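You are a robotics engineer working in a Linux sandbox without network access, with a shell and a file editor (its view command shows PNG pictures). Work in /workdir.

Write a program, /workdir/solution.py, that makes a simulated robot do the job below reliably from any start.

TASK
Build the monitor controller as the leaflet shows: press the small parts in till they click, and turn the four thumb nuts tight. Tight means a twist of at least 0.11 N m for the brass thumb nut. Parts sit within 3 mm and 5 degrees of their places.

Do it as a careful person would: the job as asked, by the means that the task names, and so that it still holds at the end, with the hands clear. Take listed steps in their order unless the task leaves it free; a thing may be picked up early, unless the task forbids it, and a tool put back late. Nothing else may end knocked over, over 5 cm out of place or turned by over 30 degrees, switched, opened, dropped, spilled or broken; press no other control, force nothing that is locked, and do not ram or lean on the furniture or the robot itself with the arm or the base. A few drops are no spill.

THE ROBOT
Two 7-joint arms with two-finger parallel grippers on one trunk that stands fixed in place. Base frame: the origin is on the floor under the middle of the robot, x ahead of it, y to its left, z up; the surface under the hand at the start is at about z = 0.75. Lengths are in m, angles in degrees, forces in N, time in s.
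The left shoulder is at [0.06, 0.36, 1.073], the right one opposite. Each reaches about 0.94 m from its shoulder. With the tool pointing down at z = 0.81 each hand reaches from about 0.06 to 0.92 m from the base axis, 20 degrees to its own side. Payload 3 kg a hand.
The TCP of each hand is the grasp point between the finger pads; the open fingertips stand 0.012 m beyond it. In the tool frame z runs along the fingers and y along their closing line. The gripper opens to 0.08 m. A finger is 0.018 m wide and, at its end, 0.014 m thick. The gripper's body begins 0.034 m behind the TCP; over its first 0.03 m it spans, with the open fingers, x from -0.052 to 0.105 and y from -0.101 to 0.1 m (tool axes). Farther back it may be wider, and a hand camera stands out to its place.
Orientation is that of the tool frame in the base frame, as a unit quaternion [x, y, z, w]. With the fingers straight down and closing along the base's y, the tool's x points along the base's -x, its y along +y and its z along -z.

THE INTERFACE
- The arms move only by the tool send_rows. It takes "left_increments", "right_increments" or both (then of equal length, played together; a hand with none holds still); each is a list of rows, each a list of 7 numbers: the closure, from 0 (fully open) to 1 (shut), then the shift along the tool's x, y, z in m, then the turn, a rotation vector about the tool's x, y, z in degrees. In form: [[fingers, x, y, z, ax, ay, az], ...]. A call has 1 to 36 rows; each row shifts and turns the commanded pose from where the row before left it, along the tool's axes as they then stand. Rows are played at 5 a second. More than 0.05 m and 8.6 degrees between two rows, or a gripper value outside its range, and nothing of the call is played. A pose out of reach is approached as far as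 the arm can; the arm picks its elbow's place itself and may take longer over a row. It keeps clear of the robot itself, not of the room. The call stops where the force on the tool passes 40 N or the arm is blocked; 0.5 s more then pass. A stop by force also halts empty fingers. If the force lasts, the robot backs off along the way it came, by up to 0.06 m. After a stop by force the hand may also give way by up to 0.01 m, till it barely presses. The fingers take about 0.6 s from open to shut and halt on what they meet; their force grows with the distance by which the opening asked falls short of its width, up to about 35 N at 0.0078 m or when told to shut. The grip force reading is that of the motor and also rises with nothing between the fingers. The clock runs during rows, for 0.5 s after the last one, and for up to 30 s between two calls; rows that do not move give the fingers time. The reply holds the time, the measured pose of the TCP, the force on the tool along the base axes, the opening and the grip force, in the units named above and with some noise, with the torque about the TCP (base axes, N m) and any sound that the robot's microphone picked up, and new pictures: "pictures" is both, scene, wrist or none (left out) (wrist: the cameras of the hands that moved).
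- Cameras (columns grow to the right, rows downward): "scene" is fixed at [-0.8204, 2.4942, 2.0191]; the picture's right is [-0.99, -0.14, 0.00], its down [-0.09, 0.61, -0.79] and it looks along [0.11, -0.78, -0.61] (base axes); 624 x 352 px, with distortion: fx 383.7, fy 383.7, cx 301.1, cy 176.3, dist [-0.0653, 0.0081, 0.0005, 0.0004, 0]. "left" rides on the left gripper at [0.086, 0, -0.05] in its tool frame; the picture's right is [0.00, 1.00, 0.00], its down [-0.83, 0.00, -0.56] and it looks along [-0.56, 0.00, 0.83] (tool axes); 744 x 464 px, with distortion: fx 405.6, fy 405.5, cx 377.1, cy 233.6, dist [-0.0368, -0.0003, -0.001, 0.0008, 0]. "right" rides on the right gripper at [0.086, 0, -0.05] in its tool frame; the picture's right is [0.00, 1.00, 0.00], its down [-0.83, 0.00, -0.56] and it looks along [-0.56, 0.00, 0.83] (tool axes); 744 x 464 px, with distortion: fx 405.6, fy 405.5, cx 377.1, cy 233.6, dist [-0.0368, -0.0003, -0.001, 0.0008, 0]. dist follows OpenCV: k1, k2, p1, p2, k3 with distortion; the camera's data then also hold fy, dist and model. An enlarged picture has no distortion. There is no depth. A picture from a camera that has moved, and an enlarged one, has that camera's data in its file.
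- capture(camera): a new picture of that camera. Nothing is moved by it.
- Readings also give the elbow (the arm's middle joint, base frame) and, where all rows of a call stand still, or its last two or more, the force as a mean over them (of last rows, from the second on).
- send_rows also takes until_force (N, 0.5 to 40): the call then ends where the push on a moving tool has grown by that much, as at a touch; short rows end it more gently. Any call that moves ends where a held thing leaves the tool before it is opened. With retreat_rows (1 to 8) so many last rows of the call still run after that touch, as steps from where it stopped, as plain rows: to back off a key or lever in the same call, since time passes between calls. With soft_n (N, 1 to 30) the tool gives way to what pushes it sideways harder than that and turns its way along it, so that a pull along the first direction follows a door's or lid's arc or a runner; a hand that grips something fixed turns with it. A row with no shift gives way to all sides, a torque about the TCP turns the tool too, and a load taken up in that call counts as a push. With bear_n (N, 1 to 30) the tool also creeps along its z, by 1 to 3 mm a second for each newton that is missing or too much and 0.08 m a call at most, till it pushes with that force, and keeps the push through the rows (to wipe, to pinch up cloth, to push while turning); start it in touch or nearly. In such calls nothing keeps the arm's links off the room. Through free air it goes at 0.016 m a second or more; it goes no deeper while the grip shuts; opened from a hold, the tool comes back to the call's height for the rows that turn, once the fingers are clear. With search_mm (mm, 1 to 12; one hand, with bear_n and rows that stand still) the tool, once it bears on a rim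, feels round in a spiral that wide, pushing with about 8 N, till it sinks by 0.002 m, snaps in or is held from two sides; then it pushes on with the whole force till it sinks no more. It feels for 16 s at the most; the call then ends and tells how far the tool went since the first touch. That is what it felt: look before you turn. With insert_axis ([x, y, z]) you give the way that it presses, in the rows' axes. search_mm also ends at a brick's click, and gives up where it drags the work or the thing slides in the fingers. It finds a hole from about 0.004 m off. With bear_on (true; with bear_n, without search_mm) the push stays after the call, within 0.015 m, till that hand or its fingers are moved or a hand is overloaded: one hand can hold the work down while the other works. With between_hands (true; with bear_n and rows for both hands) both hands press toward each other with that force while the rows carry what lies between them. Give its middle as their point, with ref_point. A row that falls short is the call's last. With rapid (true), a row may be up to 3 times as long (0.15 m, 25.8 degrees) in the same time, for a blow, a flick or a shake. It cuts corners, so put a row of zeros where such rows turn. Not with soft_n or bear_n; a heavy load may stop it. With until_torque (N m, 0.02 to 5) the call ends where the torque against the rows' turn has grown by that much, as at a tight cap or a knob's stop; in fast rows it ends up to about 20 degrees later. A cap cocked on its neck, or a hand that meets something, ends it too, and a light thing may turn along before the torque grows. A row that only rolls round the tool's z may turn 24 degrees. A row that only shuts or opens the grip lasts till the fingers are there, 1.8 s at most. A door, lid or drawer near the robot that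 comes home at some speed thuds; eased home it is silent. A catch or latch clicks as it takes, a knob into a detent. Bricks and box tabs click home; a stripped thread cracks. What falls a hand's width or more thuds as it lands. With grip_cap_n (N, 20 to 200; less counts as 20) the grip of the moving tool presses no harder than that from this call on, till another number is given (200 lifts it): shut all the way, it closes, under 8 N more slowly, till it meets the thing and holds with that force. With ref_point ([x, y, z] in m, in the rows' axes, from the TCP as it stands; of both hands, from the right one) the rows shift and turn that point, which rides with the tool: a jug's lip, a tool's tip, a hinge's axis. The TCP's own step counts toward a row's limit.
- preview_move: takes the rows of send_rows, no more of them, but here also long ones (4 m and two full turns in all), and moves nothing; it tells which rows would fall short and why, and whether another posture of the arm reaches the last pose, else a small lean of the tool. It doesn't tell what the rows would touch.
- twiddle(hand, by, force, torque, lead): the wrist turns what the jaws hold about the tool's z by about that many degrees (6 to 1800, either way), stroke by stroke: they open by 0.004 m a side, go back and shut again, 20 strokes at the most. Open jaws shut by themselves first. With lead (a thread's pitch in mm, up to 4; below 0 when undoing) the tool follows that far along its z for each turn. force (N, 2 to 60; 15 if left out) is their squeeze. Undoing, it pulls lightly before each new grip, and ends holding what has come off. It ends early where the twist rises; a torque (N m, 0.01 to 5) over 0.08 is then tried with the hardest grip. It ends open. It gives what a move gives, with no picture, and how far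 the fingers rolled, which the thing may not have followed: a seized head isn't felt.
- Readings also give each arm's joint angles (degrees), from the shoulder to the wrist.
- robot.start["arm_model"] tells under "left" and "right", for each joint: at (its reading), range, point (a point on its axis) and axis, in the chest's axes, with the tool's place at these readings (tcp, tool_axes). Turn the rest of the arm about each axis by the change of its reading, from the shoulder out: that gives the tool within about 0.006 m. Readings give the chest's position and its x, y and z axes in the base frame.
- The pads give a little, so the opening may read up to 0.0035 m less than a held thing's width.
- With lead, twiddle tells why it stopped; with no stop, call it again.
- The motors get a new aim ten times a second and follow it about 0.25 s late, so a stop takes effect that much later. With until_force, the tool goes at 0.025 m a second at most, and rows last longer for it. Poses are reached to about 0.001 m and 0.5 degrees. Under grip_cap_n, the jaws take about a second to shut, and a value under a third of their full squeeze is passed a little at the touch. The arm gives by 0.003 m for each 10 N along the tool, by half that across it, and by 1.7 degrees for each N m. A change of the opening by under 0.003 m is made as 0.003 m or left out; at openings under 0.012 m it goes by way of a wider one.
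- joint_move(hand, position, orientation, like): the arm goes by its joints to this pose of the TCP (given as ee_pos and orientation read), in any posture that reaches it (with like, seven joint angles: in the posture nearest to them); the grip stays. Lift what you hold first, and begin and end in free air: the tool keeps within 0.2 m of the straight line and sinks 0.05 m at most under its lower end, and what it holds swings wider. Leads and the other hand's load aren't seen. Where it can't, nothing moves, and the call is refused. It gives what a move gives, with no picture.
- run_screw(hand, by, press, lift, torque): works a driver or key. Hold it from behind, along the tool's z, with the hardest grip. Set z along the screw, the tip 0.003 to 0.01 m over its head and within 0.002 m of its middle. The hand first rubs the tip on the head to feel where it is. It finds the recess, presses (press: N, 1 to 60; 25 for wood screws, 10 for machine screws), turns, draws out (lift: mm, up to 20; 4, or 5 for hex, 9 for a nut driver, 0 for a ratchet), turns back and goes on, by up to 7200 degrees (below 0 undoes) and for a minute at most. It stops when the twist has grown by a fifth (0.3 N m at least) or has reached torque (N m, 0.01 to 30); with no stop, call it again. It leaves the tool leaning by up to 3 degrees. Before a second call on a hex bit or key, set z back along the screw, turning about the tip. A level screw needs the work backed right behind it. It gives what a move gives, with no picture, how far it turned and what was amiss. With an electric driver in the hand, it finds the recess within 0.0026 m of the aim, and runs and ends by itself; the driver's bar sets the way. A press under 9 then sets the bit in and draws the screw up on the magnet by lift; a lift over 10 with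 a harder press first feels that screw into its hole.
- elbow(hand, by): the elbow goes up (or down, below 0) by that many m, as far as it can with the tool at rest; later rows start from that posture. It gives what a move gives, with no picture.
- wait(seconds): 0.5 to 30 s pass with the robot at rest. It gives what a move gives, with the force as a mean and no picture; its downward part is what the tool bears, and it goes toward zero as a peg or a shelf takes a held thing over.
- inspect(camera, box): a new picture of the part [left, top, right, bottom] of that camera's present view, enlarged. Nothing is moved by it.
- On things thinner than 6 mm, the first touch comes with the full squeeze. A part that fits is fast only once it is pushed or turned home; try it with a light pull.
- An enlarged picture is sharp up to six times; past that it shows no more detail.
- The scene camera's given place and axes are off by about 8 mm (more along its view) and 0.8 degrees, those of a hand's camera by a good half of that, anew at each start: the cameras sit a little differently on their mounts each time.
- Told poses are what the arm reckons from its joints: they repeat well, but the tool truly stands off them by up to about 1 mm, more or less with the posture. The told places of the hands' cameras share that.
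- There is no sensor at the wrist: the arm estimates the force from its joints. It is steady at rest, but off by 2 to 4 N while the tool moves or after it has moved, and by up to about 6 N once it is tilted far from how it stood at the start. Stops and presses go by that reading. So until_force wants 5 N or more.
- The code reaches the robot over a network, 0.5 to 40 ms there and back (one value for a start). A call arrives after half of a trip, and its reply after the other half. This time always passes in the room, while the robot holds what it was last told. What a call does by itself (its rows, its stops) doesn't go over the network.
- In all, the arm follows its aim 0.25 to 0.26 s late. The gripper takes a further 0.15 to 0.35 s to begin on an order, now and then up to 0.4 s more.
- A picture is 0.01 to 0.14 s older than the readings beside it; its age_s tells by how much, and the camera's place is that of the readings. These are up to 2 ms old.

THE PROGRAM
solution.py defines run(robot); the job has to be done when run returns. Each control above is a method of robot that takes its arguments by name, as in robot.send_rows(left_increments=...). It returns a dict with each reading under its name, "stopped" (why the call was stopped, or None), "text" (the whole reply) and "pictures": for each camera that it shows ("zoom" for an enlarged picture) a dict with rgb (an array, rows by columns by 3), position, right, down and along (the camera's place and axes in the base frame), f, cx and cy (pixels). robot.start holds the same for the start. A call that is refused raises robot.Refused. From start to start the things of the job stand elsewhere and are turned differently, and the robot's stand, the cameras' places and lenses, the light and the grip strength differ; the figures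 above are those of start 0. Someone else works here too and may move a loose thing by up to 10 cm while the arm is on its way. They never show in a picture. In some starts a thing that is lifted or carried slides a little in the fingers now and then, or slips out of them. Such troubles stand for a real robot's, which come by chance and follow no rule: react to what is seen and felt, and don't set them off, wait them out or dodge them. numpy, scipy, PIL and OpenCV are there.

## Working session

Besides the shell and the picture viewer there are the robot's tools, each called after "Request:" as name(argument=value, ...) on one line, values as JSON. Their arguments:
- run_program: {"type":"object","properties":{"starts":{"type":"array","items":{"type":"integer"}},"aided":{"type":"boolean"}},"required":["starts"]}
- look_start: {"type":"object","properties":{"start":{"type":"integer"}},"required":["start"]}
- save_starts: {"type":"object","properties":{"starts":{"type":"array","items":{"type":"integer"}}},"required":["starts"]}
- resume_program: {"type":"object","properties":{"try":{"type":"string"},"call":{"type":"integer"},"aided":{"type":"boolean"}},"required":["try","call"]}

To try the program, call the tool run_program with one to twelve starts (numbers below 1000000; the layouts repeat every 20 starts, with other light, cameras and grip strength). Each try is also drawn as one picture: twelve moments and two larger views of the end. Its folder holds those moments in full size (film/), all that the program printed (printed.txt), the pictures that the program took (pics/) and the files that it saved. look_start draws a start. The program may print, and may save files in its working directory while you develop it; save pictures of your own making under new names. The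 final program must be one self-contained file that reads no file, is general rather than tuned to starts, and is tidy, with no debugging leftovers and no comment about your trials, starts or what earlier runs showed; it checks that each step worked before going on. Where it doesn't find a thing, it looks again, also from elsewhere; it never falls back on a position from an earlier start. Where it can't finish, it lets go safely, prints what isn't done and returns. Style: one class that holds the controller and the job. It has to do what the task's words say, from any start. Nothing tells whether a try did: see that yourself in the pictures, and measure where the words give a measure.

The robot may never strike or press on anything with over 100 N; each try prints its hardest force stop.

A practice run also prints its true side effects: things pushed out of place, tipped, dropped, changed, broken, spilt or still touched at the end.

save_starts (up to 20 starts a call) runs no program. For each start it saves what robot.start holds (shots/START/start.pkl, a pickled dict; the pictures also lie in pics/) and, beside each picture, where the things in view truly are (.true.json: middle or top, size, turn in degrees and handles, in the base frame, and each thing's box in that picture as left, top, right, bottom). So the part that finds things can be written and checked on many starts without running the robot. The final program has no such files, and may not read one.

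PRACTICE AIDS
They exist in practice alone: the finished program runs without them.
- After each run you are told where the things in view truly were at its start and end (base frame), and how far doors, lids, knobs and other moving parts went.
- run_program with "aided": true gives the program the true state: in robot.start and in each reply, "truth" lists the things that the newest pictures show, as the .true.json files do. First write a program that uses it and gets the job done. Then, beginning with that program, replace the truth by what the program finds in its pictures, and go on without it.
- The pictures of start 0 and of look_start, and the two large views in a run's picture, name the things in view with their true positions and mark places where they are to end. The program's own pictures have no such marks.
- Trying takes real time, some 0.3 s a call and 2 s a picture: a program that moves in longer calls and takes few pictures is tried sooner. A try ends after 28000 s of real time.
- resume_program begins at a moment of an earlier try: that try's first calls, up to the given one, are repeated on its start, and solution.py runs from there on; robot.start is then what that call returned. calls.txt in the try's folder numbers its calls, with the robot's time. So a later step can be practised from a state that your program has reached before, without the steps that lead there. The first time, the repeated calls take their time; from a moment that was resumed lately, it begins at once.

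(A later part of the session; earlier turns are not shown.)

Request:
run_program(starts=[53,54,55,56,40,43,51,59,41,42], aided=true)

```text
start 53: the program ran to its end; ended at 1671 s after 818 calls; force stops 0; side effects: none; picture: runs/053_start53/film.png
truly, at the start (base frame, m): steel controller base middle [0.669, 0.069, 0.784], turned -99.0 degrees; green controller board middle [0.529, 0.255, 0.77], turned 58.0 degrees; white spacer middle [0.686, 0.41, 0.764], turned 93.0 degrees; white spacer middle [0.635, 0.404, 0.764], turned -105.0 degrees; white spacer middle [0.763, 0.054, 0.771], turned -103.0 degrees; white spacer middle [0.748, 0.19, 0.771], turned -90.0 degrees; clear cover middle [0.666, 0.26, 0.767], turned -90.0 degrees; red firmware module middle [0.68, -0.251, 0.76], turned 81.0 degrees; blue audio module middle [0.539, -0.198, 0.76], turned -100.0 degrees; orange fuse middle [0.555, 0.08, 0.76], turned 124.0 degrees; yellow voltage jumper middle [0.709, -0.233, 0.761], turned -61.0 degrees; brass thumb nut middle [0.582, 0.127, 0.763], turned -16.0 degrees; brass thumb nut middle [0.61, -0.214, 0.763], turned 153.0 degrees; brass thumb nut middle [0.788, -0.143, 0.763], turned -29.0 degrees; brass thumb nut middle [0.771, -0.229, 0.763], turned -35.0 degrees; blue kit board middle [0.648, 0.045, 0.758], turned -90.0 degrees
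truly, at the end (base frame, m): steel controller base middle [0.664, 0.067, 0.784], turned -99.0 degrees; green controller board middle [0.665, 0.068, 0.779], turned 80.0 degrees; white spacer middle [0.696, 0.127, 0.788], turned 95.0 degrees; white spacer middle [0.653, 0.134, 0.788], turned -129.0 degrees; white spacer middle [0.676, 0.002, 0.788], turned -91.0 degrees; white spacer middle [0.633, 0.009, 0.788], turned -136.0 degrees; clear cover middle [0.665, 0.068, 0.803], turned -100.0 degrees; blue audio module middle [0.665, 0.088, 0.786], turned -99.0 degrees; orange fuse middle [0.67, 0.122, 0.784], turned 79.0 degrees; yellow voltage jumper middle [0.652, 0.113, 0.786], turned 80.0 degrees; brass thumb nut middle [0.676, 0.002, 0.811], turned -47.0 degrees; brass thumb nut middle [0.632, 0.009, 0.811], turned -14.0 degrees; brass thumb nut middle [0.653, 0.133, 0.811], turned -28.0 degrees; yellow cloth middle [0.904, 0.472, 0.772], its own corners [[0.794, 0.441, 0.751], [0.917, 0.436, 0.751], [0.948, 0.553, 0.751], [0.875, 0.418, 0.772]], 18% lying open; blue kit board middle [0.648, 0.045, 0.758], turned -90.0 degrees
 818 END built 15 of 15 sim 1670.6 real 2451

start 54: the program ran to its end; ended at 1760 s after 872 calls; force stops 0; side effects: none; picture: runs/053_start54/film.png
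truly, at the start (base frame, m): steel controller base middle [0.621, 0.025, 0.784], turned 36.0 degrees; green controller board middle [0.446, 0.155, 0.764], turned 126.0 degrees; white spacer middle [0.539, 0.41, 0.764], turned 90.0 degrees; white spacer middle [0.47, 0.35, 0.771], turned -97.0 degrees; white spacer middle [0.688, 0.165, 0.771], turned 12.0 degrees; white spacer middle [0.58, 0.142, 0.771], turned 45.0 degrees; clear cover middle [0.566, 0.26, 0.767], turned -90.0 degrees; black heat sink middle [0.503, -0.1, 0.766], turned 38.0 degrees; red firmware module middle [0.666, -0.256, 0.76], turned 147.0 degrees; blue audio module middle [0.62, -0.205, 0.76], turned -37.0 degrees; yellow voltage jumper middle [0.571, -0.266, 0.761], turned -42.0 degrees; brass thumb nut middle [0.486, -0.033, 0.763], turned 121.0 degrees; brass thumb nut middle [0.687, -0.12, 0.763], turned 51.0 degrees; brass thumb nut middle [0.574, -0.119, 0.763], turned -55.0 degrees; blue kit board middle [0.548, 0.045, 0.758], turned -90.0 degrees; leaflet middle [0.84, 0.025, 0.883], turned -90.0 degrees
truly, at the end (base frame, m): steel controller base middle [0.613, 0.032, 0.784], turned 32.0 degrees; green controller board middle [0.613, 0.031, 0.779], turned 32.0 degrees; white spacer middle [0.655, 0.084, 0.788], turned 16.0 degrees; white spacer middle [0.678, 0.046, 0.788], turned -123.0 degrees; white spacer middle [0.548, 0.018, 0.788], turned 8.0 degrees; white spacer middle [0.571, -0.02, 0.788], turned 23.0 degrees; clear cover middle [0.614, 0.032, 0.803], turned -148.0 degrees; blue audio module middle [0.628, 0.044, 0.786], turned -149.0 degrees; orange fuse middle [0.657, 0.063, 0.784], turned 31.0 degrees; yellow voltage jumper middle [0.639, 0.071, 0.786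], turned 31.0 degrees; brass thumb nut middle [0.571, -0.02, 0.811], turned 106.0 degrees; brass thumb nut middle [0.678, 0.046, 0.811], turned 71.0 degrees; brass thumb nut middle [0.548, 0.018, 0.811], turned -78.0 degrees; brass thumb nut middle [0.655, 0.084, 0.811], turned -157.0 degrees; yellow cloth middle [0.804, 0.472, 0.772], its own corners [[0.694, 0.441, 0.751], [0.818, 0.435, 0.751], [0.848, 0.552, 0.751], [0.775, 0.418, 0.772]], 18% lying open; blue kit board middle [0.548, 0.045, 0.758], turned -90.0 degrees
393 Trouble with the jumper: stopped in row 3 (right hand): the held thing left the tool; the commanded pose is no
 872 END built 15 of 15 sim 1760.2 real 2522

start 55: the program ran to its end; ended at 1828 s after 1113 calls; force stops 3, the hardest at 44 N; side effects: none; picture: runs/053_start55/film.png
truly, at the start (base frame, m): steel controller base middle [0.716, 0.061, 0.784], turned -35.0 degrees; green controller board middle [0.531, 0.268, 0.77], turned -90.0 degrees; white spacer middle [0.655, 0.412, 0.764], turned -156.0 degrees; white spacer middle [0.69, 0.483, 0.764], turned -133.0 degrees; white spacer middle [0.493, 0.098, 0.771], turned -159.0 degrees; white spacer middle [0.748, 0.19, 0.771], turned -90.0 degrees; clear cover middle [0.666, 0.26, 0.767], turned -90.0 degrees; black heat sink middle [0.666, -0.084, 0.766], turned -66.0 degrees; red firmware module middle [0.596, -0.23, 0.76], turned 34.0 degrees; blue audio module middle [0.699, -0.237, 0.76], turned -15.0 degrees; orange fuse middle [0.495, -0.084, 0.76], turned -53.0 degrees; yellow voltage jumper middle [0.678, -0.197, 0.761], turned 148.0 degrees; brass thumb nut middle [0.539, 0.086, 0.763], turned 43.0 degrees; brass thumb nut middle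 [0.606, -0.197, 0.763], turned -136.0 degrees; brass thumb nut middle [0.683, -0.143, 0.763], turned -170.0 degrees; brass thumb nut middle [0.782, -0.261, 0.763], turned -88.0 degrees
truly, at the end (base frame, m): steel controller base middle [0.703, 0.075, 0.784], turned -33.0 degrees; green controller board middle [0.541, -0.044, 0.764], turned -90.0 degrees; white spacer middle [0.655, 0.412, 0.764], turned -156.0 degrees; white spacer middle [0.69, 0.483, 0.764], turned -133.0 degrees; white spacer middle [0.748, 0.19, 0.771], turned -90.0 degrees; clear cover middle [0.666, 0.26, 0.767], turned -90.0 degrees; black heat sink middle [0.544, -0.032, 0.769], turned -89.0 degrees; yellow voltage jumper middle [0.678, -0.197, 0.761], turned 148.0 degrees; brass thumb nut middle [0.548, 0.073, 0.763], turned 70.0 degrees; brass thumb nut middle [0.606, -0.197, 0.763], turned -136.0 degrees; brass thumb nut middle [0.683, -0.143, 0.763], turned -170.0 degrees; brass thumb nut middle [0.782, -0.261, 0.763], turned -88.0 degrees; yellow cloth middle [0.904, 0.472, 0.772], its own corners [[0.794, 0.441, 0.751], [0.917, 0.436, 0.751], [0.948, 0.553, 0.751], [0.875, 0.418, 0.772]], 18% lying open; blue kit board middle [0.648, 0.045, 0.758], turned -90.0 degrees
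411 Trouble with the fuse: the fuse isn't home
462 Trouble with the fuse: the fuse doesn't sit well in the fingers
552 Trouble with the fuse: the fuse isn't where it was seen
657 Trouble with the fuse: the fuse isn't home
735 Trouble with the fuse: the board has moved
806 Trouble with the fuse: the fuse isn't where it was seen
881 Trouble with the fuse: the fuse has moved
951 Trouble with the fuse: the fuse has moved
1068 Trouble with the fuse: the fuse isn't home
1108 Trouble with the fuse: the fuse isn't where it was seen
1113 Not built in: fuse, jumper, spacer, spacer, spacer, spacer, cover, nut, nut, nut, nut
1113 END built 4 of 15 sim 1828.1 real 2332

start 56: the program ran to its end; ended at 2892 s after 1543 calls; force stops 0; side effects: none; picture: runs/053_start56/film.png
truly, at the start (base frame, m): steel controller base middle [0.762, 0.096, 0.784], turned 177.0 degrees; green controller board middle [0.566, 0.322, 0.768], turned -59.0 degrees; white spacer middle [0.663, 0.319, 0.771], turned -159.0 degrees; white spacer middle [0.676, 0.457, 0.764], turned 37.0 degrees; white spacer middle [0.655, 0.001, 0.771], turned 170.0 degrees; white spacer middle [0.67, 0.203, 0.771], turned -5.0 degrees; clear cover middle [0.716, 0.31, 0.767], turned -90.0 degrees; black heat sink middle [0.53, 0.207, 0.763], turned 10.0 degrees; red firmware module middle [0.719, -0.107, 0.76], turned -161.0 degrees; blue audio module middle [0.565, -0.125, 0.76], turned 47.0 degrees; orange fuse middle [0.541, -0.055, 0.76], turned -46.0 degrees; yellow voltage jumper middle [0.8, -0.201, 0.761], turned -159.0 degrees; brass thumb nut middle [0.868, -0.009, 0.758], turned 88.0 degrees; brass thumb nut middle [0.771, -0.164, 0.763], turned -174.0 degrees; brass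 thumb nut middle [0.633, -0.206, 0.763], turned -119.0 degrees; brass thumb nut middle [0.672, -0.187, 0.763], turned -123.0 degrees
truly, at the end (base frame, m): steel controller base middle [0.717, 0.108, 0.784], turned -179.0 degrees; green controller board middle [0.717, 0.107, 0.779], turned 1.0 degrees; white spacer middle [0.781, 0.087, 0.788], turned 174.0 degrees; white spacer middle [0.78, 0.131, 0.788], turned 53.0 degrees; white spacer middle [0.655, 0.085, 0.788], turned 175.0 degrees; white spacer middle [0.654, 0.13, 0.788], turned 9.0 degrees; clear cover middle [0.717, 0.107, 0.803], turned 1.0 degrees; black heat sink middle [0.705, 0.11, 0.784], turned 1.0 degrees; red firmware module middle [0.67, 0.111, 0.786], turned -179.0 degrees; brass thumb nut middle [0.868, -0.009, 0.758], turned 88.0 degrees; brass thumb nut middle [0.654, 0.129, 0.811], turned 116.0 degrees; brass thumb nut middle [0.654, 0.085, 0.811], turned -104.0 degrees; blue kit board middle [0.698, 0.095, 0.758], turned -90.0 degrees
219 Trouble with the red module: the red module has moved
660 Trouble with the nut: the nut is out of reach
692 Trouble with the nut: the nut is out of reach
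716 Trouble with the nut: the nut is out of reach
809 Trouble with the nut: stopped in row 6 (right hand): the held thing left the tool; the commanded pose is now t
943 Trouble with the nut: the base has moved
995 Trouble with the nut: the fingers shut to 13.8 mm on the nut
1043 Trouble with the nut: the fingers shut to 0.0 mm on the nut
1118 Trouble with the nut: the base has moved
1172 Trouble with the nut: the base has moved
1233 Trouble with the nut: the nut isn't where it was seen
1269 Trouble with the nut: the nut isn't where it was seen
1295 Trouble with the nut: no nut is to be seen
1319 Trouble with the nut: no nut is to be seen
1344 Trouble with the nut: no nut is to be seen
1379 Trouble with the nut: there is no way to grasp the nut
1419 Trouble with the nut: there is no way to grasp the nut
1456 Trouble with the nut: there is no way to grasp the nut
1500 Trouble with the nut: stopped in row 3 (left hand): the held thing left the tool; the commanded pose is now th
1538 Trouble with the nut: there is no way to grasp the nut
1543 Not built in: nut
1543 END built 14 of 15 sim 2891.5 real 3912

start 40: the program ran to its end; ended at 1623 s after 805 calls; force stops 0; side effects: none; picture: runs/053_start40/film.png
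truly, at the start (base frame, m): steel controller base middle [0.551, -0.01, 0.784], turned -90.0 degrees; green controller board middle [0.428, 0.184, 0.77], turned 175.0 degrees; white spacer middle [0.646, -0.075, 0.771], turned 124.0 degrees; clear cover middle [0.57, 0.205, 0.767], turned -90.0 degrees; red firmware module middle [0.64, -0.268, 0.76], turned 104.0 degrees; yellow voltage jumper middle [0.658, -0.171, 0.761], turned 18.0 degrees; brass thumb nut middle [0.675, -0.294, 0.763], turned -65.0 degrees; brass thumb nut middle [0.589, -0.294, 0.763], turned 171.0 degrees; blue kit board middle [0.551, -0.01, 0.758], turned -90.0 degrees; yellow cloth middle [0.804, 0.422, 0.772], its own corners [[0.694, 0.391, 0.751], [0.817, 0.386, 0.751], [0.848, 0.503, 0.751], [0.775, 0.368, 0.772]], 18% lying open; leaflet middle [0.838, -0.005, 0.883], turned -90.0 degrees
truly, at the end (base frame, m): steel controller base middle [0.551, -0.011, 0.784], turned -91.0 degrees; green controller board middle [0.551, -0.011, 0.779], turned 89.0 degrees; white spacer middle [0.531, 0.052, 0.788], turned 159.0 degrees; white spacer middle [0.572, -0.075, 0.788], turned 158.0 degrees; clear cover middle [0.551, -0.01, 0.803], turned -91.0 degrees; orange fuse middle [0.549, 0.043, 0.784], turned -92.0 degrees; yellow voltage jumper middle [0.532, 0.032, 0.786], turned 89.0 degrees; brass thumb nut middle [0.53, 0.052, 0.811], turned -56.0 degrees; brass thumb nut middle [0.574, 0.052, 0.811], turned 172.0 degrees; yellow cloth middle [0.804, 0.422, 0.772], its own corners [[0.694, 0.391, 0.751], [0.817, 0.386, 0.751], [0.848, 0.503, 0.751], [0.775, 0.368, 0.772]], 18% lying open
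565 Trouble with the cover: the cover isn't home
 805 END built 15 of 15 sim 1622.6 real 2372

start 43: the program ran to its end; ended at 968 s after 576 calls; force stops 0; side effects: none; picture: runs/053_start43/film.png
truly, at the start (base frame, m): steel controller base middle [0.592, 0.122, 0.784], turned 126.0 degrees; green controller board middle [0.534, 0.33, 0.771], turned -17.0 degrees; white spacer middle [0.654, 0.455, 0.764], turned 127.0 degrees; white spacer middle [0.736, 0.484, 0.764], turned 59.0 degrees; white spacer middle [0.661, -0.05, 0.771], turned 134.0 degrees; white spacer middle [0.734, 0.214, 0.771], turned 21.0 degrees; clear cover middle [0.657, 0.308, 0.767], turned -89.0 degrees; black heat sink middle [0.489, -0.059, 0.766], turned -131.0 degrees; blue audio module middle [0.614, -0.191, 0.76], turned -83.0 degrees; orange fuse middle [0.813, 0.041, 0.756], turned -102.0 degrees; yellow voltage jumper middle [0.696, -0.148, 0.761], turned 81.0 degrees; brass thumb nut middle [0.797, 0.125, 0.763], turned -176.0 degrees; brass thumb nut middle [0.76, -0.152, 0.763], turned -114.0 degrees; brass thumb nut middle [0.664, -0.135, 0.763], turned -106.0 degrees; blue kit board middle [0.643, 0.092, 0.758], turned -89.0 degrees; yellow cloth middle [0.904, 0.522, 0.772], its own corners [[0.794, 0.491, 0.751], [0.917, 0.486, 0.751], [0.948, 0.603, 0.751], [0.875, 0.468, 0.772]], 18% lying open
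truly, at the end (base frame, m): steel controller base middle [0.592, 0.122, 0.784], turned 126.0 degrees; green controller board middle [0.594, 0.117, 0.799], turned -53.0 degrees; white spacer middle [0.654, 0.455, 0.764], turned 127.0 degrees; white spacer middle [0.736, 0.484, 0.764], turned 59.0 degrees; white spacer middle [0.661, -0.05, 0.771], turned 134.0 degrees; white spacer middle [0.734, 0.214, 0.771], turned 21.0 degrees; clear cover middle [0.657, 0.308, 0.767], turned -89.0 degrees; black heat sink middle [0.489, -0.059, 0.766], turned -131.0 degrees; red firmware module middle [0.586, -0.154, 0.76], turned 7.0 degrees; blue audio module middle [0.614, -0.191, 0.76], turned -83.0 degrees; orange fuse middle [0.813, 0.041, 0.756], turned -102.0 degrees; yellow voltage jumper middle [0.696, -0.148, 0.761], turned 81.0 degrees; brass thumb nut middle [0.797, 0.125, 0.763], turned -176.0 degrees; brass thumb nut middle [0.579, -0.081, 0.763], turned 59.0 degrees; brass thumb nut middle [0.76, -0.152, 0.763], turned -114.0 degrees; brass thumb nut middle [0.664, -0.135, 0.763], turned -106.0 degrees
54 Trouble with the board: the fingers meet something on their way to the board
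103 Trouble with the board: the fingers meet something on their way to the board
154 Trouble with the board: the board has moved
260 Trouble with the board: the board isn't home
309 Trouble with the board: the board has moved
359 Trouble with the board: the board has moved
448 Trouble with the board: the board isn't home
492 Trouble with the board: the board isn't where it was seen
535 Trouble with the board: the board isn't where it was seen
571 Trouble with the board: the base has moved
576 Not built in: board, heat sink, blue module, red module, fuse, jumper, spacer, spacer, spacer, spacer, cover, 
 576 END built 0 of 15 sim 967.7 real 1784

start 51: the program ran to its end; ended at 1984 s after 990 calls; force stops 0; side effects: none; picture: runs/053_start51/film.png
truly, at the start (base frame, m): steel controller base middle [0.606, 0.064, 0.784], turned 80.0 degrees; green controller board middle [0.466, 0.141, 0.764], turned -56.0 degrees; white spacer middle [0.617, 0.425, 0.764], turned -176.0 degrees; white spacer middle [0.698, 0.378, 0.771], turned 150.0 degrees; white spacer middle [0.748, 0.069, 0.771], turned -70.0 degrees; white spacer middle [0.668, 0.21, 0.771], turned -109.0 degrees; clear cover middle [0.616, 0.31, 0.767], turned -90.0 degrees; black heat sink middle [0.492, 0.02, 0.766], turned 71.0 degrees; red firmware module middle [0.587, -0.192, 0.76], turned 1.0 degrees; blue audio module middle [0.733, -0.146, 0.76], turned 85.0 degrees; orange fuse middle [0.739, -0.008, 0.76], turned -85.0 degrees; yellow voltage jumper middle [0.483, -0.073, 0.761], turned -170.0 degrees; brass thumb nut middle [0.712, 0.082, 0.763], turned -81.0 degrees; brass thumb nut middle [0.631, -0.218, 0.763], turned -113.0 degrees; brass thumb nut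 middle [0.616, -0.119, 0.763], turned -33.0 degrees; blue kit board middle [0.598, 0.095, 0.758], turned -90.0 degrees
truly, at the end (base frame, m): steel controller base middle [0.603, 0.062, 0.784], turned 81.0 degrees; green controller board middle [0.602, 0.061, 0.779], turned -99.0 degrees; white spacer middle [0.615, -0.004, 0.788], turned 139.0 degrees; white spacer middle [0.634, 0.12, 0.788], turned 77.0 degrees; white spacer middle [0.571, 0.003, 0.788], turned -79.0 degrees; white spacer middle [0.591, 0.127, 0.788], turned -119.0 degrees; clear cover middle [0.603, 0.061, 0.803], turned -99.0 degrees; black heat sink middle [0.607, 0.073, 0.784], turned 81.0 degrees; blue audio module middle [0.602, 0.041, 0.786], turned 82.0 degrees; orange fuse middle [0.597, 0.007, 0.784], turned 81.0 degrees; yellow voltage jumper middle [0.616, 0.016, 0.786], turned 81.0 degrees; brass thumb nut middle [0.591, 0.127, 0.811], turned -124.0 degrees; brass thumb nut middle [0.571, 0.003, 0.811], turned 71.0 degrees; brass thumb nut middle [0.615, -0.004, 0.811], turned -119.0 degrees; brass thumb nut middle [0.635, 0.12, 0.811], turned -107.0 degrees; yellow cloth middle [0.854, 0.522, 0.772], its own corners [[0.744, 0.491, 0.751], [0.868, 0.485, 0.751], [0.898, 0.602, 0.751], [0.825, 0.468, 0.772]], 18% lying open
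433 Trouble with the spacer: the spacer isn't where it was seen
472 Trouble with the spacer: the spacer has moved
547 Trouble with the spacer: the spacer isn't where it was seen
593 Trouble with the spacer: the fingers shut to 0.7 mm on the spacer
838 Trouble with the nut: the base has moved
 990 END built 15 of 15 sim 1983.7 real 2941

start 59: the program ran to its end; ended at 1700 s after 853 calls; force stops 0; side effects: none; picture: runs/053_start59/film.png
truly, at the start (base frame, m): steel controller base middle [0.622, -0.029, 0.784], turned -126.0 degrees; green controller board middle [0.515, 0.184, 0.768], turned 111.0 degrees; white spacer middle [0.775, 0.217, 0.771], turned -170.0 degrees; white spacer middle [0.724, 0.229, 0.771], turned 93.0 degrees; white spacer middle [0.803, 0.073, 0.771], turned -32.0 degrees; white spacer middle [0.719, 0.084, 0.771], turned -179.0 degrees; clear cover middle [0.666, 0.21, 0.767], turned -90.0 degrees; black heat sink middle [0.737, -0.082, 0.766], turned 179.0 degrees; red firmware module middle [0.598, -0.312, 0.76], turned -128.0 degrees; blue audio module middle [0.762, -0.259, 0.76], turned 69.0 degrees; orange fuse middle [0.779, -0.07, 0.76], turned 94.0 degrees; yellow voltage jumper middle [0.718, -0.166, 0.761], turned 64.0 degrees; brass thumb nut middle [0.521, -0.22, 0.763], turned -51.0 degrees; brass thumb nut middle [0.639, -0.273, 0.763], turned -143.0 degrees; brass thumb nut middle [0.679, -0.284, 0.763], turned 140.0 degrees; blue kit board middle [0.648, -0.005, 0.758], turned -90.0 degrees
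truly, at the end (base frame, m): steel controller base middle [0.62, -0.03, 0.784], turned -126.0 degrees; green controller board middle [0.621, -0.03, 0.779], turned 54.0 degrees; white spacer middle [0.64, 0.034, 0.788], turned 151.0 degrees; white spacer middle [0.675, 0.008, 0.788], turned 105.0 degrees; white spacer middle [0.566, -0.069, 0.788], turned -42.0 degrees; white spacer middle [0.602, -0.095, 0.788], turned 168.0 degrees; clear cover middle [0.62, -0.029, 0.803], turned -126.0 degrees; black heat sink middle [0.612, -0.038, 0.784], turned -126.0 degrees; blue audio module middle [0.631, -0.012, 0.786], turned -125.0 degrees; orange fuse middle [0.65, 0.016, 0.784], turned 54.0 degrees; yellow voltage jumper middle [0.629, 0.016, 0.786], turned 54.0 degrees; brass thumb nut middle [0.639, 0.034, 0.811], turned 87.0 degrees; yellow cloth middle [0.904, 0.422, 0.772], its own corners [[0.794, 0.391, 0.751], [0.917, 0.386, 0.751], [0.948, 0.503, 0.751], [0.875, 0.368, 0.772]], 18% lying open
774 Trouble with the nut: the nut has moved
 853 END built 15 of 15 sim 1699.9 real 2458

start 41: the program ran to its end; ended at 1980 s after 1128 calls; force stops 12, the hardest at 58 N; side effects: ct nut1 is still touched; ct cover is still touched; picture: runs/053_start41/film.png
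truly, at the start (base frame, m): steel controller base middle [0.673, 0.005, 0.784], turned -160.0 degrees; green controller board middle [0.552, 0.199, 0.77], turned 29.0 degrees; white spacer middle [0.81, 0.375, 0.764], turned 125.0 degrees; white spacer middle [0.767, 0.442, 0.764], turned -54.0 degrees; white spacer middle [0.769, 0.117, 0.771], turned -109.0 degrees; white spacer middle [0.638, 0.117, 0.771], turned 130.0 degrees; clear cover middle [0.666, 0.26, 0.767], turned -90.0 degrees; black heat sink middle [0.492, 0.049, 0.766], turned 172.0 degrees; red firmware module middle [0.636, -0.135, 0.76], turned -121.0 degrees; blue audio module middle [0.758, -0.204, 0.76], turned 12.0 degrees; yellow voltage jumper middle [0.769, -0.125, 0.761], turned 12.0 degrees; brass thumb nut middle [0.478, -0.02, 0.758], turned 91.0 degrees; brass thumb nut middle [0.578, -0.145, 0.763], turned 117.0 degrees; brass thumb nut middle [0.656, -0.243, 0.763], turned 81.0 degrees; blue kit board middle [0.648, 0.045, 0.758], turned -90.0 degrees
truly, at the end (base frame, m): steel controller base middle [0.53, -0.054, 0.784], turned -91.0 degrees; green controller board middle [0.529, -0.054, 0.779], turned 89.0 degrees; white spacer middle [0.553, 0.008, 0.787], turned 158.0 degrees; white spacer middle [0.51, 0.009, 0.787], turned -86.0 degrees; white spacer middle [0.507, -0.116, 0.788], turned -53.0 degrees; white spacer middle [0.551, -0.117, 0.787], turned -156.0 degrees; clear cover middle [0.53, -0.054, 0.803], turned -91.0 degrees; black heat sink middle [0.526, -0.066, 0.784], turned -90.0 degrees; red firmware module middle [0.525, -0.101, 0.786], turned -91.0 degrees; blue audio module middle [0.526, -0.035, 0.786], turned -90.0 degrees; orange fuse middle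 [0.526, 0.0, 0.784], turned 89.0 degrees; yellow voltage jumper middle [0.509, -0.012, 0.786], turned 89.0 degrees; brass thumb nut middle [0.507, -0.117, 0.811], turned 70.0 degrees; brass thumb nut middle [0.518, 0.001, 0.812], turned -142.0 degrees; brass thumb nut middle [0.553, 0.009, 0.81], turned 139.0 degrees; blue kit board middle [0.648, 0.045, 0.758], turned -90.0 degrees
192 Trouble with the red module: the red module has moved
724 Trouble with the nut: the right hand doesn't get to where it should
911 Trouble with the nut: the nut isn't home
966 Trouble with the nut: the base has moved
1064 Trouble with the nut: the base has moved
1071 Trouble with the nut: stopped in row 6 (right hand): the force on the tool passed its limit at 48 N (the readi
1075 Trouble with the nut: stopped in row 6 (right hand): the force on the tool passed its limit at 48 N (the readi
1081 Trouble with the nut: stopped in row 6 (right hand): the force on the tool passed its limit at 55 N (the readi
1087 Trouble with the nut: stopped in row 5 (right hand): the force on the tool passed its limit at 54 N (the readi
1097 Trouble with the nut: stopped in row 4 (right hand): the force on the tool passed its limit at 50 N (the readi
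1104 Trouble with the nut: stopped in row 6 (right hand): the force on the tool passed its limit at 54 N (the readi
1110 Trouble with the nut: stopped in row 6 (right hand): the force on the tool passed its limit at 48 N (the readi
1114 Trouble with the nut: stopped in row 5 (right hand): the force on the tool passed its limit at 58 N (the readi
1119 Trouble with the nut: stopped in row 6 (right hand): the force on the tool passed its limit at 56 N (the readi
1122 Trouble in getting the hands clear: stopped in row 6 (right hand): the force on the tool passed its limit at 4
1125 Trouble in getting the hands clear: stopped in row 6 (right hand): the force on the tool passed its limit at 5
1128 Trouble in getting the hands clear: stopped in row 6 (right hand): the force on the tool passed its limit at 4
1128 Not built in: nut
1128 END built 14 of 15 sim 1980.2 real 2968

start 42: the program ran to its end; ended at 1089 s after 648 calls; force stops 1, the hardest at 40 N; side effects: none; picture: runs/053_start42/film.png
truly, at the start (base frame, m): steel controller base middle [0.661, 0.007, 0.784], turned -143.0 degrees; green controller board middle [0.501, 0.186, 0.764], turned 107.0 degrees; white spacer middle [0.593, 0.313, 0.771], turned -121.0 degrees; white spacer middle [0.748, 0.232, 0.771], turned -90.0 degrees; white spacer middle [0.524, 0.082, 0.771], turned 180.0 degrees; white spacer middle [0.718, 0.143, 0.771], turned -156.0 degrees; clear cover middle [0.666, 0.21, 0.767], turned -90.0 degrees; black heat sink middle [0.637, -0.113, 0.766], turned 166.0 degrees; red firmware module middle [0.612, -0.279, 0.76], turned 124.0 degrees; blue audio module middle [0.721, -0.179, 0.76], turned 155.0 degrees; orange fuse middle [0.508, -0.161,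 0.76], turned -87.0 degrees; yellow voltage jumper middle [0.768, -0.188, 0.761], turned 81.0 degrees; brass thumb nut middle [0.479, -0.072, 0.756], turned 72.0 degrees; brass thumb nut middle [0.668, -0.246, 0.763], turned 0.0 degrees; brass thumb nut middle [0.551, -0.247, 0.763], turned -96.0 degrees; brass thumb nut middle [0.582, -0.19, 0.763], turned -166.0 degrees
truly, at the end (base frame, m): steel controller base middle [0.661, 0.007, 0.784], turned -142.0 degrees; green controller board middle [0.661, 0.006, 0.779], turned 37.0 degrees; white spacer middle [0.593, 0.313, 0.771], turned -121.0 degrees; white spacer middle [0.748, 0.232, 0.771], turned -90.0 degrees; white spacer middle [0.524, 0.082, 0.771], turned 180.0 degrees; white spacer middle [0.718, 0.143, 0.771], turned -156.0 degrees; clear cover middle [0.666, 0.21, 0.767], turned -90.0 degrees; black heat sink middle [0.65, 0.002, 0.784], turned -143.0 degrees; red firmware module middle [0.623, -0.018, 0.786], turned -143.0 degrees; blue audio module middle [0.676, 0.021, 0.786], turned -143.0 degrees; orange fuse middle [0.702, 0.042, 0.784], turned 38.0 degrees; yellow voltage jumper middle [0.683, 0.048, 0.786], turned 38.0 degrees; brass thumb nut middle [0.479, -0.072, 0.756], turned 72.0 degrees; brass thumb nut middle [0.668, -0.246, 0.763], turned 0.0 degrees; brass thumb nut middle [0.551, -0.247, 0.763], turned -96.0 degrees; brass thumb nut middle [0.582, -0.19, 0.763], turned -166.0 degrees
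80 Trouble with the board: the board isn't home
401 Trouble with the jumper: stopped in row 1 (left hand): the force on the tool passed its limit at 40 N (the rea
441 Trouble with the jumper: the jumper isn't where it was seen
467 Trouble with the jumper: no jumper is to be seen
500 Trouble with the jumper: the jumper isn't where it was seen
526 Trouble with the jumper: no jumper is to be seen
550 Trouble with the jumper: no jumper is to be seen
575 Trouble with the jumper: no jumper is to be seen
600 Trouble with the jumper: no jumper is to be seen
623 Trouble with the jumper: no jumper is to be seen
646 Trouble with the jumper: no jumper is to be seen
648 Not built in: jumper, spacer, spacer, spacer, spacer, cover, nut, nut, nut, nut
 648 END built 5 of 15 sim 1089.1 real 1436
```

```bash
cd /workdir/runs/053_start55 && head -70 log.txt | cut -c1-230
```

```text
  33 stock 172 s (716.7,60.4,755.4 y144.7 t0.8) board[531, 268, 769] cover[668, 261, 763] nut[606, -198, 763] nut[781, -262, 763] spacer[493, 98, 771] spacer[748, 190, 771] nut[683, -144, 763] nut[540, 86, 762] jumper[678, -198, 7
  33 mat (648.5,44.1,757.0 y-0.1 t0.0) leaflet (195.3,-5.0,-6.8 y-0.4 t27.1) [([84.5, 4.0, -46.8], [1.19, 1.1, 1.03]), ([81.2, 2.0, -38.3], [1.09, 1.06, 1.04])]
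  33 ===== board 1 sim 37.5 real 201
  42 sight_work base 0.58 (716.1,61.4,755.6 y145.4 t0.8) moved [-0.6, 1.0, 0.2] [-0.0, -0.0, 0.6] truth[0.2, -0.3, 1.4] y-35.0 t0
  42 take base left (664,97,797 y-35 lean1) cost 12.2 touch 0 room 8
  46 take base 0.54 (716.5,61.3,755.7 y145.3 t0.7) moved [0.4, -0.0, 0.1] [-0.1, 0.0, -0.1] truth[-0.2, -0.3, 1.3] y-35.0 t0
  49   held 47.6 of 47.8 miss [-0.2, 0.0, 0.3]
  77 stock 60 s (702.6,74.1,757.0 y146.5 t0.3) board[531, 268, 769] cover[668, 261, 763] nut[606, -198, 763] spacer[493, 98, 770] nut[683, -144, 763] nut[781, -262, 763] spacer[749, 190, 770] jumper[678, -198, 761] nut[539, 86, 76
  86 study board 0.62 (532.0,268.4,764.1 y-89.5 t11.9) moved [-0.0, 0.0, 0.0] [-0.0, -0.0, -0.0] truth[0.1, -0.4, 0.6] y-90.0 t12
  86 take board left (505,294,777 y-90 lean12) cost 3.9 touch 72 room 5.6
  92 take board 0.66 (532.0,268.1,764.6 y-89.5 t11.8) moved [0.0, -0.3, 0.0] [-0.1, 0.0, 0.1] truth[0.1, -0.1, 0.1] y-90.0 t12
  95   held 10.4 of 10.7 miss [-0.2, 0.0, 0.4]
  97 sight_load board 0.69 (531.9,268.4,789.1 y-89.3 t11.6) moved [0.4, -0.1, 0.1] [0.0, -0.0, -0.0] truth[0.2, -0.4, -0.4] y-89.0 t11
  97 insert left width 10.4
 101 sight_load board 0.63 (737.8,128.9,847.7 y-33.7 t0.1) moved [-0.0, 0.0, 0.0] [0.0, -0.0, 0.0] truth[0.2, 0.1, -0.1] y-34.0 t0
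 102 sight_work base 0.65 (702.8,75.3,757.0 y-33.2 t0.3) moved [0.3, 1.2, 0.0] [-0.0, 0.0, 0.4] truth[0.3, -0.3, 0.0] y-33.0 t0
 105 sight_load board 0.64 (702.0,75.7,823.0 y-33.2 t0.2) moved [0.0, 0.0, -0.0] [0.0, -0.0, -0.0] truth[-0.0, 0.2, -0.4] y-33.0 t0
 106 sight_work base 0.64 (702.6,75.2,757.0 y-33.3 t0.3) moved [-0.3, -0.1, 0.0] [0.0, 0.0, -0.1] truth[0.5, -0.3, 0.0] y-33.0 t0
 108 feel insert free left [0.8, 0.4, 2.1] F [-2.0, 0.4, 4.2] h 0.2
 109   in (669,70,791 y-33 lean0) False
 115 sight_work base 0.67 (702.4,75.6,757.0 y-33.1 t0.3) moved [-0.2, 0.4, 0.0] [0.0, 0.0, 0.1] truth[0.7, -0.6, 0.0] y-33.0 t0
 116 confirm board 0.59 (702.5,75.8,774.4 y-33.2 t0.2) moved [0.1, 0.1, 0.9] [0.3, 0.2, -0.1] truth[0.5, 0.2, -0.8] y-33.0 t0
 116 ===== heat sink 2 sim 199.2 real 369
 125 study heat sink 0.6 (665.8,-84.5,757.3 y114.2 t0.2) moved [-0.0, -0.0, 0.0] [0.0, -0.0, -0.0] truth[0.2, 0.5, 0.3] y-66.0 t0
 125 take heat sink left (666,-85,780 y-66 lean0) cost 1.9 touch 60 room 3.5
 133 take heat sink 0.7 (666.2,-83.8,757.0 y114.3 t0.1) moved [0.3, 0.6, -0.0] [-0.1, -0.0, 0.2] truth[-0.2, -0.2, 0.6] y-66.0 t0
 136   held 21.3 of 21.8 miss [-0.0, 0.0, -0.4]
 138 sight_load heat sink 0.65 (666.4,-83.8,781.8 y-65.8 t0.4) moved [-0.1, 0.0, -0.1] [0.0, -0.3, 0.0] truth[-0.4, -0.2, -0.1] y-66.0 t0
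 138 insert left width 21.3
 142 sight_load heat sink 0.63 (729.9,139.3,831.7 y-33.3 t0.3) moved [0.0, -0.0, 0.0] [-0.1, 0.2, 0.1] truth[0.2, -0.2, -0.1] y-33.0 t0
 143 sight_work board 0.58 (703.8,75.9,773.6 y-33.2 t0.3) moved [1.5, 0.3, -0.0] [0.0, 0.0, -0.1] truth[-0.8, 0.1, 0.0] y-33.0 t0
 146 sight_load heat sink 0.58 (695.6,84.5,788.9 y-33.3 t0.3) moved [0.0, -0.0, -0.0] [-0.0, -0.0, -0.0] truth[-0.6, -0.5, -0.2] y-33.0 t0
 147 sight_work board 0.59 (703.7,75.7,773.6 y-33.2 t0.3) moved [-0.1, -0.2, -0.0] [0.0, 0.0, 0.1] truth[-0.7, 0.3, 0.0] y-33.0 t0
 149 feel insert touch left [0.2, 0.1, 3.6] F [-0.1, 0.3, 1.8] h 1.6
 150 heard snap
 150 push 32 0 [0.1, 1.6, 1.3] (695,85,798 y-33 lean1) h -0.1
 151   in (695,85,798 y-33 lean0) True
 152 ===== blue module 3 sim 250.7 real 415
 162 study blue module 0.62 (701.3,-227.3,759.6 y165.0 t89.2) moved [0.0, 0.0, -0.2] [-0.6, 0.6, 0.1] truth[0.4, 0.7, 0.2] y-15.0 t90
 162 take blue module right (695,-250,770 y75 lean1) cost 1.3 touch 30 room 2.5
 167 take blue module 0.65 (701.1,-228.2,759.8 y165.1 t89.2) moved [-0.2, -0.9, -0.2] [0.0, -0.0, 0.1] truth[0.7, 1.6, -0.1] y-15.0 t90
 170   held 19.9 of 20.8 miss [-0.4, 0.0, 0.6]
 173 sight_load blue module 0.68 (703.4,-229.3,784.0 y164.9 t88.4) moved [-0.4, -0.0, 0.0] [0.1, 0.6, -0.0] truth[0.4, 0.7, 0.6] y-15.0 t90
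 178 feel set_down touch left [-0.3, 0.5, 1.6] F [-0.3, -2.0, 2.2] 
 180 set down (519,-0,798 y-0 lean0)
 187 study blue module 0.63 (544.1,-0.2,759.7 y89.7 t88.7) moved [0.0, -0.0, 0.0] [-0.2, 1.1, 0.1] truth[-0.3, 1.2, -0.1] y-90.0 t90
 187 take blue module right (540,-0,770 y180 lean1) cost 6.5 touch 30 room 2.1
 198 take blue module 0.6 (543.9,-0.2,759.8 y89.6 t88.8) moved [-0.2, 0.1, -0.1] [0.0, -0.1, -0.1] truth[-0.1, 1.1, -0.2] y-90.0 t90
 201   held 19.9 of 20.8 miss [-0.9, 0.0, -0.4]
 203 sight_load blue module 0.59 (543.7,0.0,784.8 y89.6 t89.6) moved [-0.0, 0.0, 0.1] [0.1, 0.8, -0.0] truth[0.1, 0.9, 0.1] y-90.0 t90
 208 sight_load blue module 0.54 (533.7,-0.6,887.2 y0.3 t52.7) moved [-0.0, -0.0, 0.0] [0.0, 0.3, -0.1] truth[-0.5, -0.0, 0.1] y-180.0 t53
 215 hand_over blue module 0.48 (533.1,-0.6,887.3 y0.5 t52.6) moved [-0.3, 0.2, 0.1] [-0.1, -0.2, 0.3] truth[0.1, -0.0, 0.1] y-180.0 t53
 221 insert left width 5.3
 229 sight_load blue module 0.41 (686.4,12.8,832.5 y-33.3 t0.2) moved [-0.1, -0.0, -0.0] [-0.0, 0.1, 0.1] truth[-0.3, 0.3, -0.3] y147.0 t0
 230 sight_work board 0.59 (703.0,74.4,773.6 y-33.3 t0.3) moved [-0.7, -1.3, -0.0] [0.0, 0.0, -0.1] truth[-0.0, -0.4, 0.0] y-33.0 t0
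 233 sight_load blue module 0.38 (721.0,66.0,791.4 y-33.4 t0.6) moved [-0.1, -0.0, 0.0] [-0.1, -0.5, 0.1] truth[0.2, 0.1, -0.2] y147.0 t0
 234 sight_work board 0.62 (703.1,74.5,773.6 y-33.2 t0.2) moved [0.1, 0.1, -0.0] [0.0, 0.0, 0.1] truth[-0.1, -0.5, 0.0] y-33.0 t0
 236 feel insert touch left [0.3, 0.0, 6.5] F [-0.1, 0.7, 2.4] h 4.5
 237 heard snap
 237 push 32 0 [2.3, 2.3, 28.3] (722,66,798 y-33 lean1) h -3.5
 238   in (721,66,798 y-33 lean1) True
 239 ===== red module 4 sim 372.2 real 524
 251 study red module 0.66 (589.7,-221.6,760.4 y-146.7 t90.6) moved [-0.1, -0.0, 0.1] [0.2, 0.5, 0.2] truth[0.4, 0.7, -0.4] y34.0 t90
 251 take red module right (596,-231,770 y123 lean1) cost 1.1 touch 45 room 2.5
 257 take red module 0.66 (589.6,-221.9,760.1 y-146.6 t90.5) moved [-0.0, -0.3, -0.1] [-0.1, -0.1, 0.1] truth[0.4, 0.9, -0.1] y34.0 t90
 260   held 14.8 of 15.8 miss [0.2, 0.0, -0.0]
 262 sight_load red module 0.58 (589.4,-222.4,784.8 y-146.7 t89.4) moved [-0.1, 0.1, 0.2] [-0.0, 1.3, 0.1] truth[-0.3, 0.4, -0.1] y33.0 t90
 270 feel set_down touch left [0.1, -0.3, 1.4] F [1.4, -0.6, 1.3] 
 272 set down (533,-1,798 y-0 lean1)
 280 study red module 0.7 (543.8,-1.4,761.0 y89.7 t89.0) moved [-0.0, 0.0, 0.0] [-0.0, 0.0, -0.0] truth[-0.0, 1.4, -1.3] y-90.0 t90
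```

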